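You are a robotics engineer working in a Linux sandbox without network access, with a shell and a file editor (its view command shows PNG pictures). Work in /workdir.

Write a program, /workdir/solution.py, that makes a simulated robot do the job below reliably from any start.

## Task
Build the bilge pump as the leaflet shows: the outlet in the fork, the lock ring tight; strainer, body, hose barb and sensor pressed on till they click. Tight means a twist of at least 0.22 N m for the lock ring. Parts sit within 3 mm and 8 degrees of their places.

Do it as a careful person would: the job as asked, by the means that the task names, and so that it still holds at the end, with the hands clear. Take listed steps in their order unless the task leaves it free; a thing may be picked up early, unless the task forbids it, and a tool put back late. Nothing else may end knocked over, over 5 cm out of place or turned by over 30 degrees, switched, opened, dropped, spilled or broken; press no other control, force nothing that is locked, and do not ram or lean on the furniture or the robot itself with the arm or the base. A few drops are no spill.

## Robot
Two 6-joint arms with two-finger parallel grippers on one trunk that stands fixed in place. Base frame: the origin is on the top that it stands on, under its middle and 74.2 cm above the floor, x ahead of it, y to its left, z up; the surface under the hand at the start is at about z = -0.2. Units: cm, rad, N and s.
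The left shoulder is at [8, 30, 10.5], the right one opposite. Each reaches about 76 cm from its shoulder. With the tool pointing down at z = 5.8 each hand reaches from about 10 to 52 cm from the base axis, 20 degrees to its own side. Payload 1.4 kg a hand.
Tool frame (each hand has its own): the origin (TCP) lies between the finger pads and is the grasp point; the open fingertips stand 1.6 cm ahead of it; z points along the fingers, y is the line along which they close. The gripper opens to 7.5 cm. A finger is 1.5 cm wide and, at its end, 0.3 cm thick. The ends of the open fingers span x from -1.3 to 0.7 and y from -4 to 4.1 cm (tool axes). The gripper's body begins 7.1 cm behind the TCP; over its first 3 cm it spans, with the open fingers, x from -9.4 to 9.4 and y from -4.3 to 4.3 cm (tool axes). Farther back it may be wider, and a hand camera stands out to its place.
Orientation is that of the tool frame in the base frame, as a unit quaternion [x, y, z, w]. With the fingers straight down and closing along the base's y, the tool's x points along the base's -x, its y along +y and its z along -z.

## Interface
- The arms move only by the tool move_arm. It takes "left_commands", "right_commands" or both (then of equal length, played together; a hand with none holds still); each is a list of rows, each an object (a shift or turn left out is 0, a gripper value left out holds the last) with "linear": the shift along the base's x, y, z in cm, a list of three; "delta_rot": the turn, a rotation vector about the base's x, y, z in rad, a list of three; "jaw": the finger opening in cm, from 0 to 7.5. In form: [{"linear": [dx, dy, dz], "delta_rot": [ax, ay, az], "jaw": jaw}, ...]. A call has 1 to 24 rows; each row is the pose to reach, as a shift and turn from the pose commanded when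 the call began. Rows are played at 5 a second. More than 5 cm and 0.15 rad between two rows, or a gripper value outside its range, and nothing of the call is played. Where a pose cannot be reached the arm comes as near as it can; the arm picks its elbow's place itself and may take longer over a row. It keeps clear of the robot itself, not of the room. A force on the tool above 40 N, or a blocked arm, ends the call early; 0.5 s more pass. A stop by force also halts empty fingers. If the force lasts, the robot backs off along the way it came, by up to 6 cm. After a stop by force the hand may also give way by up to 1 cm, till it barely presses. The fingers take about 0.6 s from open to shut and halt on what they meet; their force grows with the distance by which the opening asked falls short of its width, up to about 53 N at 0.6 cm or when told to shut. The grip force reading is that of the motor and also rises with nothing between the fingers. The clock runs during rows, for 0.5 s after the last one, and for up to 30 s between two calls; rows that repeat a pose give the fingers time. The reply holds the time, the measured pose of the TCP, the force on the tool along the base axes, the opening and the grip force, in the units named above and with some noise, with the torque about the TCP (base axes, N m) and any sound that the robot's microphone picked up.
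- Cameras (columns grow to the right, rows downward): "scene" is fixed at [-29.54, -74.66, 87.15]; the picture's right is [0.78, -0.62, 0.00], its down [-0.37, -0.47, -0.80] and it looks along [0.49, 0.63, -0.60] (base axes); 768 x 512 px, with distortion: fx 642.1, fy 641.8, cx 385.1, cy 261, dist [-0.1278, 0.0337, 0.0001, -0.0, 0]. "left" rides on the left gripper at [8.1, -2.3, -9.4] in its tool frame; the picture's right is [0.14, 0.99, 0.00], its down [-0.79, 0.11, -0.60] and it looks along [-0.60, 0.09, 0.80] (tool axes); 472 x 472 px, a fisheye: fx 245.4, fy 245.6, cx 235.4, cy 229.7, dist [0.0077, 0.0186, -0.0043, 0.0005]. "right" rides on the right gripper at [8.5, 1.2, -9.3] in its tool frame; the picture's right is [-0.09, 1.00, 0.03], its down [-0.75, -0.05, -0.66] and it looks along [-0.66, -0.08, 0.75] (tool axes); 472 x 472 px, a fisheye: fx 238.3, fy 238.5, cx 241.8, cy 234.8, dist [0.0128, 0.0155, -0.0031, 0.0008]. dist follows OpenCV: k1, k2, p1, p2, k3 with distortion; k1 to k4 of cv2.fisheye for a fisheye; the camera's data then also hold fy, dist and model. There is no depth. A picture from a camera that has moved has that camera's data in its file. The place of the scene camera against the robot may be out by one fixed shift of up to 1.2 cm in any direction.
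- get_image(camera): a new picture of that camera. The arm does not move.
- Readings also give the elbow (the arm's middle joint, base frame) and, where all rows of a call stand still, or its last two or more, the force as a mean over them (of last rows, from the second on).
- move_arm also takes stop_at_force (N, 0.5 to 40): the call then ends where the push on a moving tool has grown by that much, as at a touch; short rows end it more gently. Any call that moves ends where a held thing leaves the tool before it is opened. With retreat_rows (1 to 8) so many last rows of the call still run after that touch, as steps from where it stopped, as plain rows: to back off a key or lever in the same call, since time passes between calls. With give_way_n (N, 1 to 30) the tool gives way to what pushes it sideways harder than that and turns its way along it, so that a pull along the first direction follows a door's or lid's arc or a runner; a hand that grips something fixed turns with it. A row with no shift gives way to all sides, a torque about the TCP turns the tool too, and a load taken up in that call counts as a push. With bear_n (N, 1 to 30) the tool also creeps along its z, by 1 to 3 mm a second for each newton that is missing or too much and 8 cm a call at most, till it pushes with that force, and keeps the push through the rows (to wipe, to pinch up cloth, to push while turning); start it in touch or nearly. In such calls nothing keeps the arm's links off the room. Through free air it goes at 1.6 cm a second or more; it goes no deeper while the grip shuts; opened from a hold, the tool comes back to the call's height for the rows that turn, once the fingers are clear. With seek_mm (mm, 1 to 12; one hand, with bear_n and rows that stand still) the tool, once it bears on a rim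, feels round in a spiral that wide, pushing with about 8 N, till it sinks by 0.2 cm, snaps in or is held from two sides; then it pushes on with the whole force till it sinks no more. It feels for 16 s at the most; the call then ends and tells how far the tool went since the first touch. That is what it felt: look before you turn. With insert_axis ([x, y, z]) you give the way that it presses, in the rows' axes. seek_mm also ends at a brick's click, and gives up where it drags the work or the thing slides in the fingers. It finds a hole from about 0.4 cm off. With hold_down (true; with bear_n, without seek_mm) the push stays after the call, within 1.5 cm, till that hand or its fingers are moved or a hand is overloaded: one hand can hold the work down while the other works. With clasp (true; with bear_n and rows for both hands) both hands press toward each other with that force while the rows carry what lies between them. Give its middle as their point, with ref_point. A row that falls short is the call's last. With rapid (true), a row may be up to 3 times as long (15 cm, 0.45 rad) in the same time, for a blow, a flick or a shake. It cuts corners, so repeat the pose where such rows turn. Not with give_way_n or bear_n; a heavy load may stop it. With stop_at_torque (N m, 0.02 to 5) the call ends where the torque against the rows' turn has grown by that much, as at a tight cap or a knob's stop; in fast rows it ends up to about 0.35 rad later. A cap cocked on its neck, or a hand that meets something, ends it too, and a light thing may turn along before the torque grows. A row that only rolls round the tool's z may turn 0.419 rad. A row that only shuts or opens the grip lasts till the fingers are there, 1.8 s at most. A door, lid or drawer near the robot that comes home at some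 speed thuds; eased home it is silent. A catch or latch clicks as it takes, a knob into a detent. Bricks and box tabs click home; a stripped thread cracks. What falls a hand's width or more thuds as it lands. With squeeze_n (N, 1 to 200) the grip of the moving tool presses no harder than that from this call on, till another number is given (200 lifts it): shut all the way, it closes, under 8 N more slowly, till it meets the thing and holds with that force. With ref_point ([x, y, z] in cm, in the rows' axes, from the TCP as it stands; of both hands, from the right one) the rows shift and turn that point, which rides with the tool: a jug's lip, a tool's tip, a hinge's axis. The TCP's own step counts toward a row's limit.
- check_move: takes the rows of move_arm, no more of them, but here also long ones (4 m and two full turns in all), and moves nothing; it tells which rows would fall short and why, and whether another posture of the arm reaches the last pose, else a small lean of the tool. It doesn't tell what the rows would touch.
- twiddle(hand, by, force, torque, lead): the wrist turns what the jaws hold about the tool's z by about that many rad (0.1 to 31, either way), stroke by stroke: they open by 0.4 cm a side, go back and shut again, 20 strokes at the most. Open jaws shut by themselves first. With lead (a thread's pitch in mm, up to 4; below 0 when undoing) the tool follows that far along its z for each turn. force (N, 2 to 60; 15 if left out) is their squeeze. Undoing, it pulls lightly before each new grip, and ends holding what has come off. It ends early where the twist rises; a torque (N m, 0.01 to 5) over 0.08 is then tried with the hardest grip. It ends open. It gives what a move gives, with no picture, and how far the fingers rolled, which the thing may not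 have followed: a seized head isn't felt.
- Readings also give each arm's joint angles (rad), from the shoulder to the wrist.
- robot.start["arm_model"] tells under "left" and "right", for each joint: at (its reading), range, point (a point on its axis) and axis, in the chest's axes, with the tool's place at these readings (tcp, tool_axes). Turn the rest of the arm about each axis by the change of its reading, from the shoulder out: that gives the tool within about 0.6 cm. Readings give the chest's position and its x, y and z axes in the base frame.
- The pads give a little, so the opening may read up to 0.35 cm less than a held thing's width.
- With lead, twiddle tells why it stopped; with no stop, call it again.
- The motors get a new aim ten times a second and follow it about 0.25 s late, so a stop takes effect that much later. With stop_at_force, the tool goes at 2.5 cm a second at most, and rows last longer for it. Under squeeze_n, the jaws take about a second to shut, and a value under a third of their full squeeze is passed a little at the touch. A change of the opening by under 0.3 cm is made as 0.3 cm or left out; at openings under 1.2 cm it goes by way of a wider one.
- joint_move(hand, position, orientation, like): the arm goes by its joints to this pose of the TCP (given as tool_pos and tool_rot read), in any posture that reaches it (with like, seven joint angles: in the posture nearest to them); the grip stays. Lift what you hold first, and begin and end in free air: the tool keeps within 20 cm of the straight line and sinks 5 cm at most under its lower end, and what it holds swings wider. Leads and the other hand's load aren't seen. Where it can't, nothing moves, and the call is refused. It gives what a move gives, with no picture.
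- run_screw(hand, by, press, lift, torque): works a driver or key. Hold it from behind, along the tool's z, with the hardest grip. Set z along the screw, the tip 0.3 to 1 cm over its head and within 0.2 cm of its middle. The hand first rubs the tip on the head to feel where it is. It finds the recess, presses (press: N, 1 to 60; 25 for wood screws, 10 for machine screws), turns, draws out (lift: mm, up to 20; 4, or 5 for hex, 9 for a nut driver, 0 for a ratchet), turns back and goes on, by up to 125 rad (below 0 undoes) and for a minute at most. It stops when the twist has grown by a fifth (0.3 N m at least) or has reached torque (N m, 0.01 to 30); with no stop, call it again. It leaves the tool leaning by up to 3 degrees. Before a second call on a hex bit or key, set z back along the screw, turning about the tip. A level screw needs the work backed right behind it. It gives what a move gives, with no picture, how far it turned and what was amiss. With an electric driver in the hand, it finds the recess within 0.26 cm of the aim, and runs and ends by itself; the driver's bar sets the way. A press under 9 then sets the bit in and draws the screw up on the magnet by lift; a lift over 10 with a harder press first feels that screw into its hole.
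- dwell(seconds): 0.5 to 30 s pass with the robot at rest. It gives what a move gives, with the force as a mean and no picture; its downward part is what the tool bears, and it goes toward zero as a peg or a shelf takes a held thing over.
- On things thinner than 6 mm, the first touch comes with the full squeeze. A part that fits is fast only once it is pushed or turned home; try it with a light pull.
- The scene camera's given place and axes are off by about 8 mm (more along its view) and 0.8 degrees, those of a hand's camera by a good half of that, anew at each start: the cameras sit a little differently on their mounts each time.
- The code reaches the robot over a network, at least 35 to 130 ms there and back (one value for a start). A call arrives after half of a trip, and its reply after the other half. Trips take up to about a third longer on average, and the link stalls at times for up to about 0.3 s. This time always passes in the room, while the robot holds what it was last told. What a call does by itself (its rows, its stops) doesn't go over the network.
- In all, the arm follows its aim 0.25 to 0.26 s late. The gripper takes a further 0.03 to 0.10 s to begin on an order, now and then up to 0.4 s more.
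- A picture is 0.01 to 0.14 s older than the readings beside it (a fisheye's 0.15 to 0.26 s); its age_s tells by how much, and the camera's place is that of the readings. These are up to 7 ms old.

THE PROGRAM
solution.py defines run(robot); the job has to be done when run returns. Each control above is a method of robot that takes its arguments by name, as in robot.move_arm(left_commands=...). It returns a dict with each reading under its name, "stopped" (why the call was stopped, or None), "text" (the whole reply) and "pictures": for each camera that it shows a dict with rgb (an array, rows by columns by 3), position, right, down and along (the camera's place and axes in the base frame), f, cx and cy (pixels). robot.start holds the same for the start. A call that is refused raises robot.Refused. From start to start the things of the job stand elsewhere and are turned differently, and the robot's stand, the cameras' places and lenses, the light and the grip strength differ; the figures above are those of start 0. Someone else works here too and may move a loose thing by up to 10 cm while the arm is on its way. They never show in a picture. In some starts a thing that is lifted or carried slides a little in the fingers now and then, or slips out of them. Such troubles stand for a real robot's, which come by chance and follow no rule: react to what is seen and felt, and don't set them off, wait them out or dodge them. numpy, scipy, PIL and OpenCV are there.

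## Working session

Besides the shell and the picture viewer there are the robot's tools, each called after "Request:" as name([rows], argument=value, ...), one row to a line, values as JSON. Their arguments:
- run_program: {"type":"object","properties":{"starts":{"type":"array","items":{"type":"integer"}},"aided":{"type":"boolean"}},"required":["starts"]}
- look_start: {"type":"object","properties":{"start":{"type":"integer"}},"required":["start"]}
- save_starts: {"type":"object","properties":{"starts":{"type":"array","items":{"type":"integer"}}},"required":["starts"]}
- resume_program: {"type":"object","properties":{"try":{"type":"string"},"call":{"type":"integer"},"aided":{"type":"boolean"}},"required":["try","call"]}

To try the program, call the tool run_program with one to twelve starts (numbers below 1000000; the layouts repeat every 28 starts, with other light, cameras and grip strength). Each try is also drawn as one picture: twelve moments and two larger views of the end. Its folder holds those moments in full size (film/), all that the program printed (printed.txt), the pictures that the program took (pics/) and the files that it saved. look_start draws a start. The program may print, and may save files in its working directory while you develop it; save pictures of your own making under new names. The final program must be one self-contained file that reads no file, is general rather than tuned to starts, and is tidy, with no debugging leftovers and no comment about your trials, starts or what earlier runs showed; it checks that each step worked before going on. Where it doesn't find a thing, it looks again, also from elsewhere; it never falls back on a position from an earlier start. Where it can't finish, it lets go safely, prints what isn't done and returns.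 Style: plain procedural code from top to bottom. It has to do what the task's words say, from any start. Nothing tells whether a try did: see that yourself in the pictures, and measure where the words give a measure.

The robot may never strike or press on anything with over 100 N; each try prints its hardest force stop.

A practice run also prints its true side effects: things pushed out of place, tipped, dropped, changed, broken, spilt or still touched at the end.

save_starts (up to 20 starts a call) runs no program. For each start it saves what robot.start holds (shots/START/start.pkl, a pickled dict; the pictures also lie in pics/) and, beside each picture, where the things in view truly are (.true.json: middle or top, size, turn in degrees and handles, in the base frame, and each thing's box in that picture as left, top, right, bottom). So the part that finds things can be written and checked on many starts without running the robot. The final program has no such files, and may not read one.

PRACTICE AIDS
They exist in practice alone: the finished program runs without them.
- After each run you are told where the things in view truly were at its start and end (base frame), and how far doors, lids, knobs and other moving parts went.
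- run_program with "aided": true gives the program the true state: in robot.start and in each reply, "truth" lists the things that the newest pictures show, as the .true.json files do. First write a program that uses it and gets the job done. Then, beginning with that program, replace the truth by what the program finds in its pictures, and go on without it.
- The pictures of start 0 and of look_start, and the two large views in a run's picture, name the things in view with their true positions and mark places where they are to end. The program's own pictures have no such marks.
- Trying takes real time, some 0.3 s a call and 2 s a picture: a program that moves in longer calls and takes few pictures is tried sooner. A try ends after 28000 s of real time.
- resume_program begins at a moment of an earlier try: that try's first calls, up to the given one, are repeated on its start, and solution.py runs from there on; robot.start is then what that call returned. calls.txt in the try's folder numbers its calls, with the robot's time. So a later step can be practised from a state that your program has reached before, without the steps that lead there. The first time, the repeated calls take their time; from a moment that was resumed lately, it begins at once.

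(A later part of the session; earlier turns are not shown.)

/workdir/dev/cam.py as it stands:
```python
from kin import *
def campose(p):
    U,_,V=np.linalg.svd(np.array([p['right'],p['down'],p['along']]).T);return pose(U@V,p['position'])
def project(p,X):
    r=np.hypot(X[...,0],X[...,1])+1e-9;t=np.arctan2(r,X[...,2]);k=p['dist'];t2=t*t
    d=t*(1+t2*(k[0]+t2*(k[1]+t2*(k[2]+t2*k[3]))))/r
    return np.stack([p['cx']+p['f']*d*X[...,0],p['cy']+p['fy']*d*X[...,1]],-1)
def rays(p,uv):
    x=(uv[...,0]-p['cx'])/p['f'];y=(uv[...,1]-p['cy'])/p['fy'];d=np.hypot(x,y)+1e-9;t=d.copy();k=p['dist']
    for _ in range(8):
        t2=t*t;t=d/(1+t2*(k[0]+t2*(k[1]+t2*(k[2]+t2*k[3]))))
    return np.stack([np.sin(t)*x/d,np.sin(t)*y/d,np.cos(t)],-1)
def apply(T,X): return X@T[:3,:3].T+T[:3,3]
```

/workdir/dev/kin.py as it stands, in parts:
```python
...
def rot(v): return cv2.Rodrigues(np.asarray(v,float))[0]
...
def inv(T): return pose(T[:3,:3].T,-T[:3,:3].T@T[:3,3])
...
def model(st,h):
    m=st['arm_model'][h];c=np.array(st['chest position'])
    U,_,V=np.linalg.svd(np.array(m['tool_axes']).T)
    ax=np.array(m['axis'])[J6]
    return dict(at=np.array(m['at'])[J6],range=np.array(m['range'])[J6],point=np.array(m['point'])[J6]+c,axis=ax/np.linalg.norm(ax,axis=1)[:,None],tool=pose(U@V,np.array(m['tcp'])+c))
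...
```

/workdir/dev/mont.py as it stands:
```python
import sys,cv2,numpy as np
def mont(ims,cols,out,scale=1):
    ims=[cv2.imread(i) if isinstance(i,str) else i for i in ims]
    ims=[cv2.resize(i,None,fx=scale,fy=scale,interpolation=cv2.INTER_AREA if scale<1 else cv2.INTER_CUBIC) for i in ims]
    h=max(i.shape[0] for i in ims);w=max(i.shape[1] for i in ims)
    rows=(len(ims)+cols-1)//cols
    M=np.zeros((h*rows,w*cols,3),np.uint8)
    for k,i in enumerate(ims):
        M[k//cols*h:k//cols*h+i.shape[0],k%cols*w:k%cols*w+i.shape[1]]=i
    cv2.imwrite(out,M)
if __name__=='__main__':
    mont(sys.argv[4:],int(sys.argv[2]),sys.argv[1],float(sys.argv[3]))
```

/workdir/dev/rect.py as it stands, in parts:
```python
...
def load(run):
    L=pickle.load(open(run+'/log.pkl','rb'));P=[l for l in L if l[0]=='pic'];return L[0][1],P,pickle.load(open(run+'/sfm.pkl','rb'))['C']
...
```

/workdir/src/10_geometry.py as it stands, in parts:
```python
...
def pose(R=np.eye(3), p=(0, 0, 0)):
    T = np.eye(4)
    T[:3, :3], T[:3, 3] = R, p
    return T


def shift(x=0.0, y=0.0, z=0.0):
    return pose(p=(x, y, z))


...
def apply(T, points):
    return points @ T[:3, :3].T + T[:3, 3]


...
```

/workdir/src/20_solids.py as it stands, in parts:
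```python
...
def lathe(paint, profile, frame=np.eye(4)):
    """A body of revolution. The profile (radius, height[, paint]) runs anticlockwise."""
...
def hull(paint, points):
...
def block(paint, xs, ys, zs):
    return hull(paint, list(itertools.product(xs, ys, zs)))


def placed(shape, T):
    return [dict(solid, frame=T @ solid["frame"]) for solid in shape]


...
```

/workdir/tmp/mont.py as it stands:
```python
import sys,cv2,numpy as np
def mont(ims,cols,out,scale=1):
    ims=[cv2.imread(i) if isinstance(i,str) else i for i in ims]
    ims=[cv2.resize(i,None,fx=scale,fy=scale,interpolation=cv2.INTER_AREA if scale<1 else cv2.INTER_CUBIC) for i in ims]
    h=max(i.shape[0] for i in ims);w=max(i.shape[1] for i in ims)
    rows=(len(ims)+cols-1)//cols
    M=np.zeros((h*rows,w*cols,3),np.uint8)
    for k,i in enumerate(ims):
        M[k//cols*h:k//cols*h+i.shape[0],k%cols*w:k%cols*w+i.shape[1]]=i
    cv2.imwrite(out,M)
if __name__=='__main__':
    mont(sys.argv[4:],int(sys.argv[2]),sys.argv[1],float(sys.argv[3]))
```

View /workdir/tmp/m1.png

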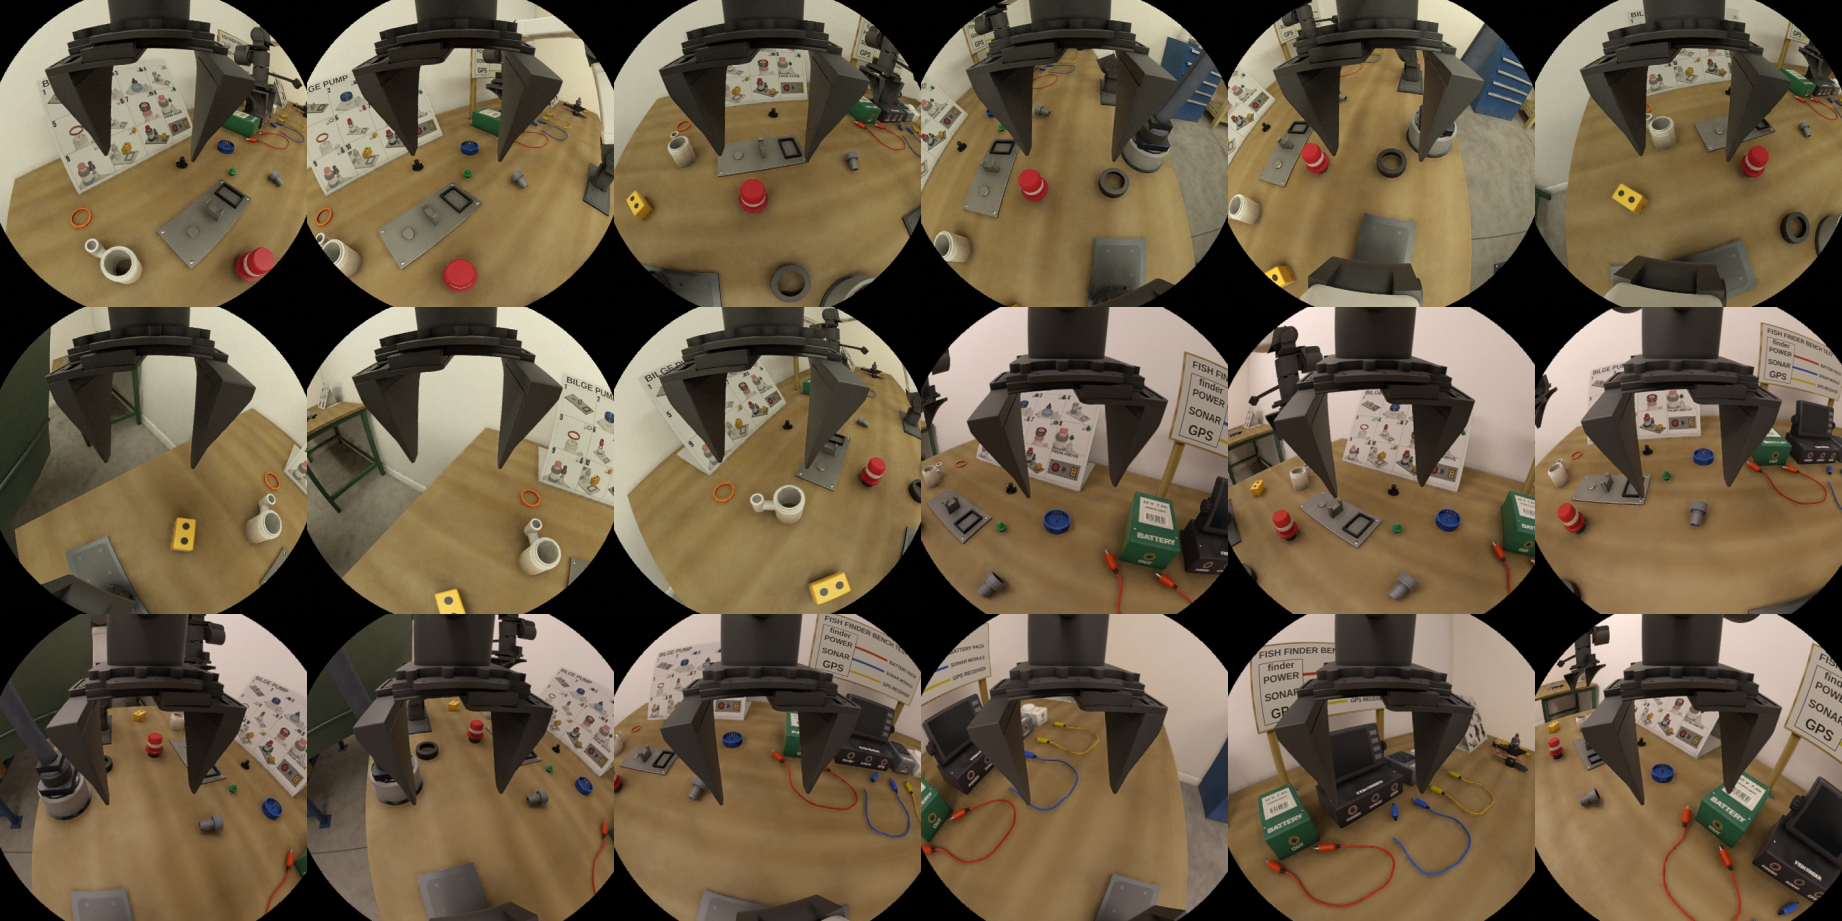

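View /workdir/tmp/m2.png

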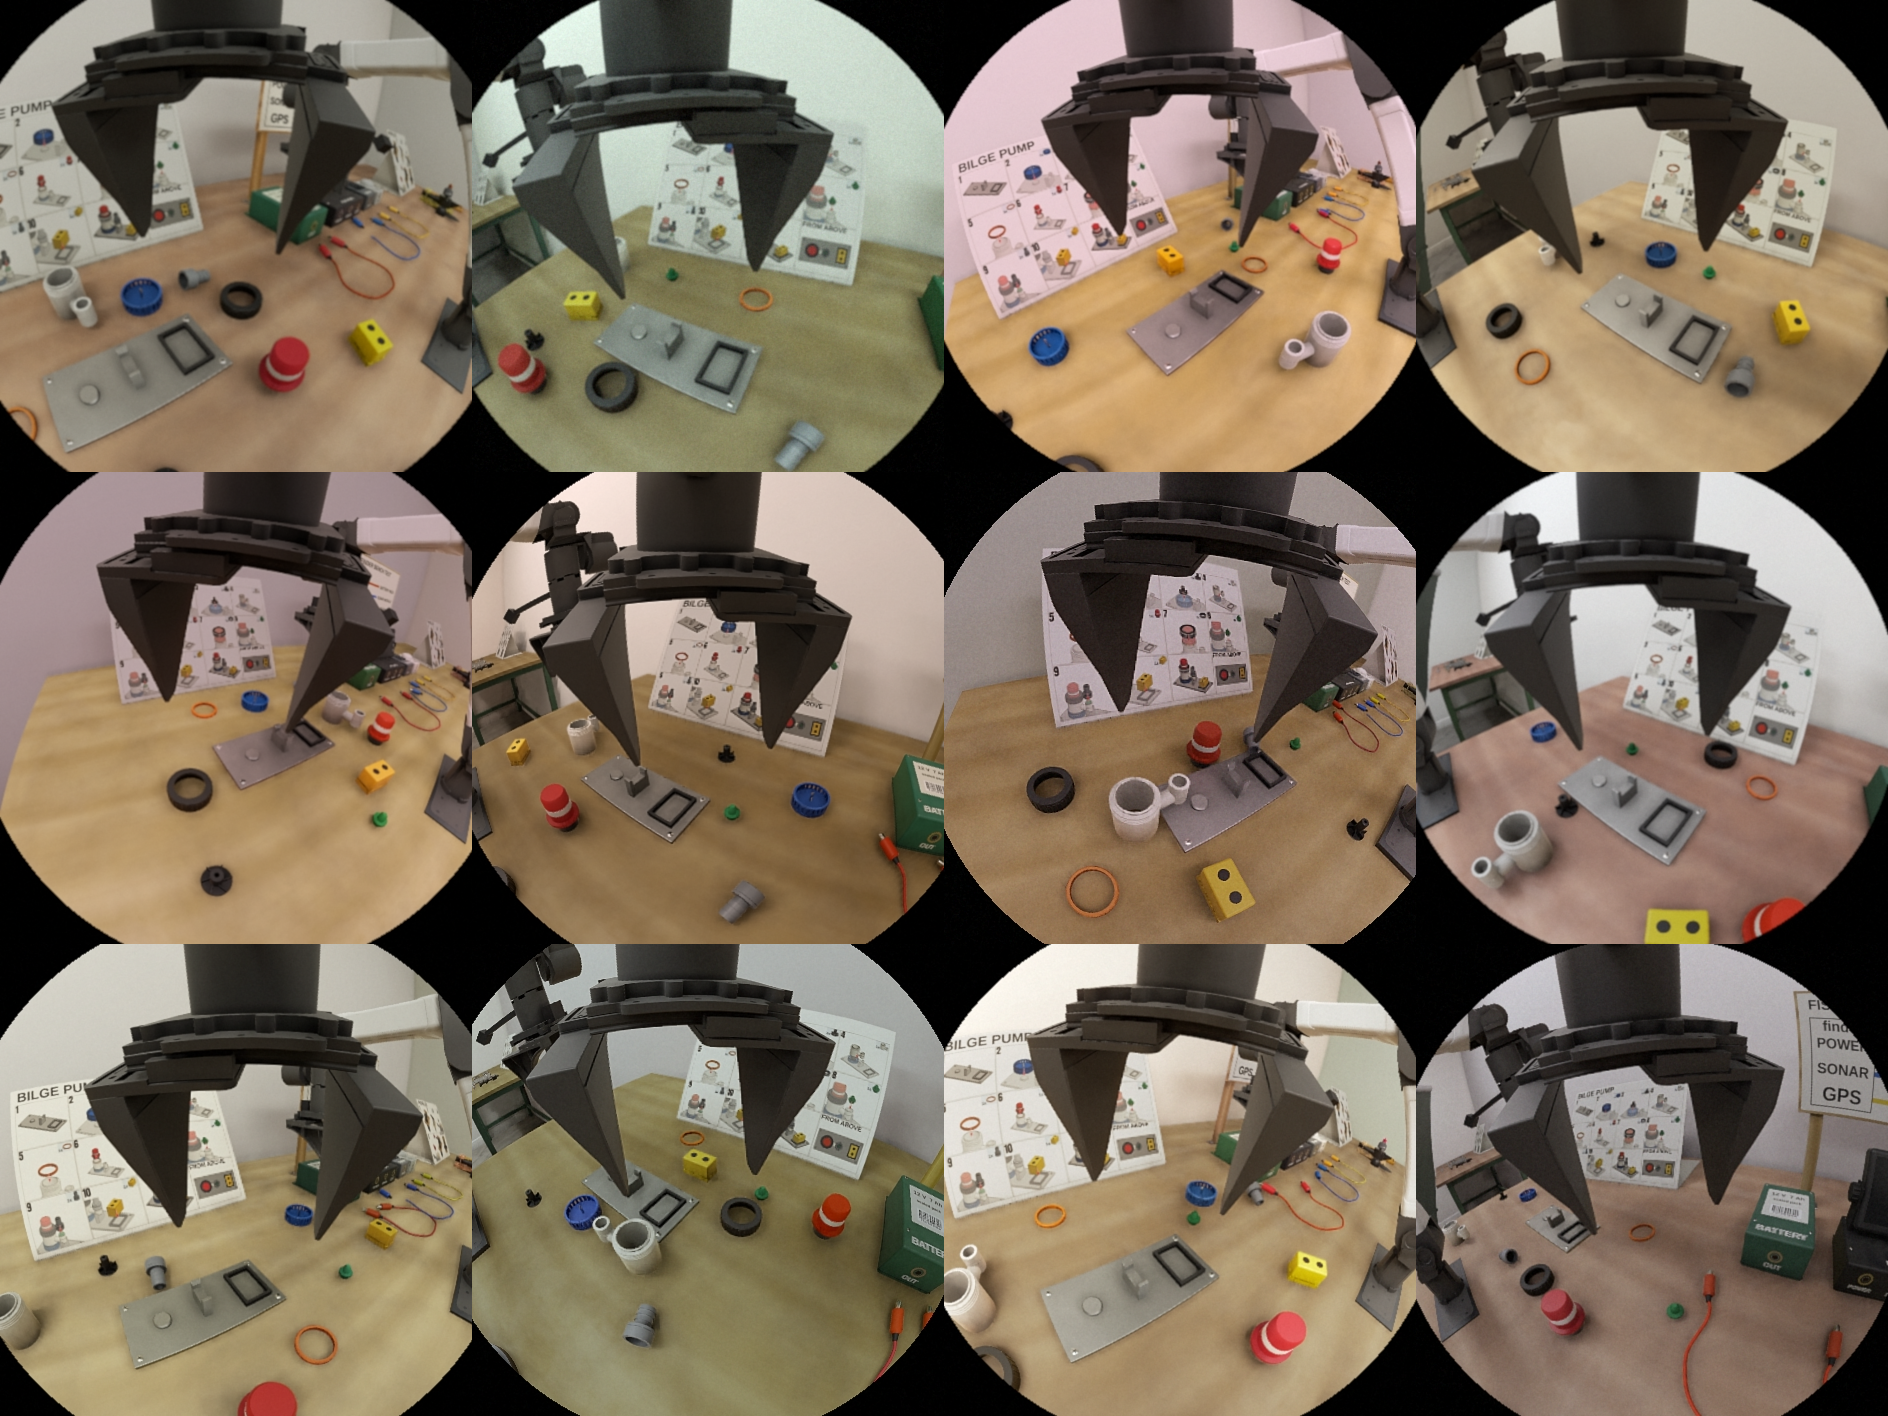

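```bash
cd /workdir && cat > src/30_shapes.py <<'E'
# ---------------------------------------------------------------- the pump and the gripper (cm)
# Each part has its origin in the middle of its underside. The plate's origin lies on the table
# under the boss, with x towards the cradle. The common scale of all these is measured.

OUTLET_X, CRADLE_X, PLATE_TOP = 5.61, 12.57, 0.55


def pump_shapes():
    sides = (-1, 1)
    fittings = [lathe(STEEL, [(0, 0), (1.14, 0), (1.14, 0.33), (0, 0.33)]),
                block(STEEL, (5.07, 6.25), (-1.31, 1.31), (0, 2.31))]
    for a in sides:
        fittings += [block(STEEL, (5.07, 6.25), (1.31 * a, 1.89 * a), (0, 3.4)),
                     block(BLACK, (CRADLE_X - 2.09, CRADLE_X + 2.09), (2.69 * a, 3.09 * a), (0, 0.81)),
                     block(BLACK, (CRADLE_X + 1.69 * a, CRADLE_X + 2.09 * a), (-3.09, 3.09), (0, 0.81))]
    corner = [(1.59, 2.41, 0), (1.41, 2.59, 0), (1.59, 2.41, 3.42), (1.41, 2.59, 3.42), (1.41, 2.41, 3.6)]
    return {
        "plate": [block(STEEL, (-4.93, 16.03), (-4.78, 4.78), (0, PLATE_TOP))] + placed(fittings, shift(z=PLATE_TOP)),
        "strainer": [lathe(BLUE, [(0, 0), (3, 0), (3, 1.93), (2.65, 1.93), (2.65, 0.81), (0.19, 0.81, STEEL),
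                                  (0.19, 2.3, STEEL), (0, 2.6)])],
        "impeller": [lathe(BLACK, [(0.23, 0), (1.7, 0), (1.7, 0.11), (0.67, 0.11), (0.67, 2.6), (0.23, 2.6)])],
        "body": [lathe(WHITE, [(1.92, 0), (2.607, 0), (2.607, 5.65), (2.15, 5.65), (2.15, 6), (1.92, 6)]),
                 lathe(WHITE, [(0, 1.85), (1.2, 1.85), (1.2, 4.84), (0.81, 4.84), (0.81, 3.4), (0, 3.4)],
                       shift(OUTLET_X)),
                 lathe(WHITE, [(0, 2.2), (0.9, 2.2), (0.9, 4.72), (0, 4.72)],
                       pose(rot([0, np.pi / 2, 0]), (0, 0, 2.63)))],
        "seal ring": [lathe(ORANGE, [(2.2, 0), (2.4, 0), (2.645, 0.2), (2.645, 0.4), (2.4, 0.6), (2.2, 0.6)])],
        "cartridge": [lathe(RED, [(0, 0, BLACK), (1.72, 0, BLACK), (1.72, 2), (2.6, 2), (2.6, 2.38), (1.963, 2.38),
                                  (1.963, 3.58, WHITE), (1.963, 4.6), (1.963, 5.93), (1.71, 6.4), (0, 6.4)])],
        "lock ring": [lathe(BLACK, [(2.65, 0), (2.966, 0), (2.966, 1.99), (2.044, 1.99), (2.044, 1.7), (2.65, 1.7)])],
        "insert": [lathe(GREEN, [(0, 0), (0.675, 0), (0.675, 0.79), (1.15, 0.79), (1.15, 1.08), (0.584, 1.08),
                                 (0.584, 2), (0.26, 2.4), (0, 2.4)])],
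        "hose barb": [lathe(GREY, [(1.23, 0), (1.594, 0), (1.594, 1.68), (1.005, 1.68), (1.005, 3.7), (0.94, 4.4),
                                   (0.68, 4.4), (0.68, 1.3), (1.23, 1.3)])],
        "sensor": [hull(YELLOW, [(a * x, b * y, z) for a in sides for b in sides for x, y, z in corner])]
                  + [lathe(BLACK, [(0, 3.4), (0.58, 3.61), (0, 3.61)], shift(y=1.2 * a)) for a in sides]}


def finger_shapes(side, jaw):
    """The two fingers in the tool frame."""
    shape = []
    for sign, root in ((side, -6.7), (-side, -5.97)):
        tip = [(0.77, 0, 1.6), (0.77, 0.27, 1.6), (-0.43, 0, 1.6), (-0.43, 0.15, 1.6)]
        waist = [(0.77, 0.08, -1.07), (0.77, 0.75, -1.07), (-2.76, 0.08, -1.07), (-2.76, 0.23, -1.07)]
        back = [(0.77, 2.51, -5.29), (-6.41, 0.37, -5)] + list(itertools.product((0.77, -6.41), (0.37, 2.51), [root]))
        shape += [hull(BLACK, [(x - 0.13, sign * (jaw / 2 + y), z - 0.1) for x, y, z in waist + end])
                  for end in (tip, back)]
    return shape


def palm_shapes(side):
    return [block(BLACK, (-9, -1.6), (-6.5, 6.5), (-20, -6)), block(BLACK, (-9, 0.6), (-4 * side, 6.5 * side), (-20, -6))]


E
cat > tmp/a.py <<'E'
import sys;sys.path.insert(0,'dev')
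from geo import *
exec(open('src/30_shapes.py').read())
ims=[]
for s in range(12):
    L=pickle.load(open(f'runs/010_start{s}/log.pkl','rb'));st=L[0][1];L=[l for l in L if l[0]=='pic']
    l=L[[1,10][s%2]];p=l[3];h=l[1]
    T=inv(campose(st['pictures'][h]))@model(st,h)['tool']
    X=np.array([(-1.8,y,z) for y in np.arange(-1.5,1.6,.15) for z in np.arange(-13,-10,.15)])
    uv=project(p,apply(T,X)).round().astype(int).clip(0,471)
    c=np.array([k[3]['rgb'][uv[:,1],uv[:,0]].mean(0) for k in L if k[1]==h]);print(s,c.mean(1).round(),(c/c.mean(1)[:,None]).mean(0).round(2),(c/c.mean(1)[:,None]).std(0).round(3))
    c=c[1];im=(p['rgb']*c.mean()/c).clip(0,255).astype(np.uint8);im[uv[:,1],uv[:,0]]=255
    ims.append(im[::-1,::-1,::-1])
mont(ims,4,'tmp/m2.png',.7)
E
python3 tmp/a.py
```

```text
0 [33. 31. 46. 27. 39. 49. 44. 29. 35.] [1.06 1.03 0.91] [0.015 0.003 0.017]
1 [44. 45. 55. 52. 58. 51. 51. 49. 49.] [0.98 1.05 0.97] [0.014 0.003 0.016]
2 [44. 40. 46. 50. 50. 56. 42. 38. 52.] [1.13 0.95 0.92] [0.023 0.003 0.023]
3 [33. 32. 40. 40. 39. 44. 55. 39. 35.] [1.13 1.02 0.85] [0.03  0.005 0.026]
4 [35. 29. 40. 37. 32. 47. 38. 29. 42.] [1.16 0.96 0.88] [0.026 0.006 0.024]
5 [30. 31. 41. 32. 33. 37. 45. 38. 37.] [1.16 0.99 0.84] [0.024 0.002 0.025]
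6 [38. 32. 39. 40. 34. 49. 34. 35. 37.] [1.12 0.95 0.93] [0.016 0.003 0.014]
7 [37. 37. 47. 44. 48. 47. 55. 52. 39.] [1.04 0.99 0.97] [0.017 0.002 0.019]
8 [49. 39. 40. 48. 43. 62. 47. 40. 55.] [1.08 1.02 0.9 ] [0.019 0.002 0.019]
9 [43. 44. 58. 47. 52. 63. 67. 59. 40.] [1.04 1.02 0.95] [0.018 0.002 0.018]
10 [61. 53. 57. 62. 65. 76. 57. 51. 63.] [1.12 1.01 0.88] [0.013 0.003 0.015]
11 [27. 35. 48. 37. 33. 44. 48. 38. 33.] [1.07 0.98 0.95] [0.024 0.003 0.023]
```

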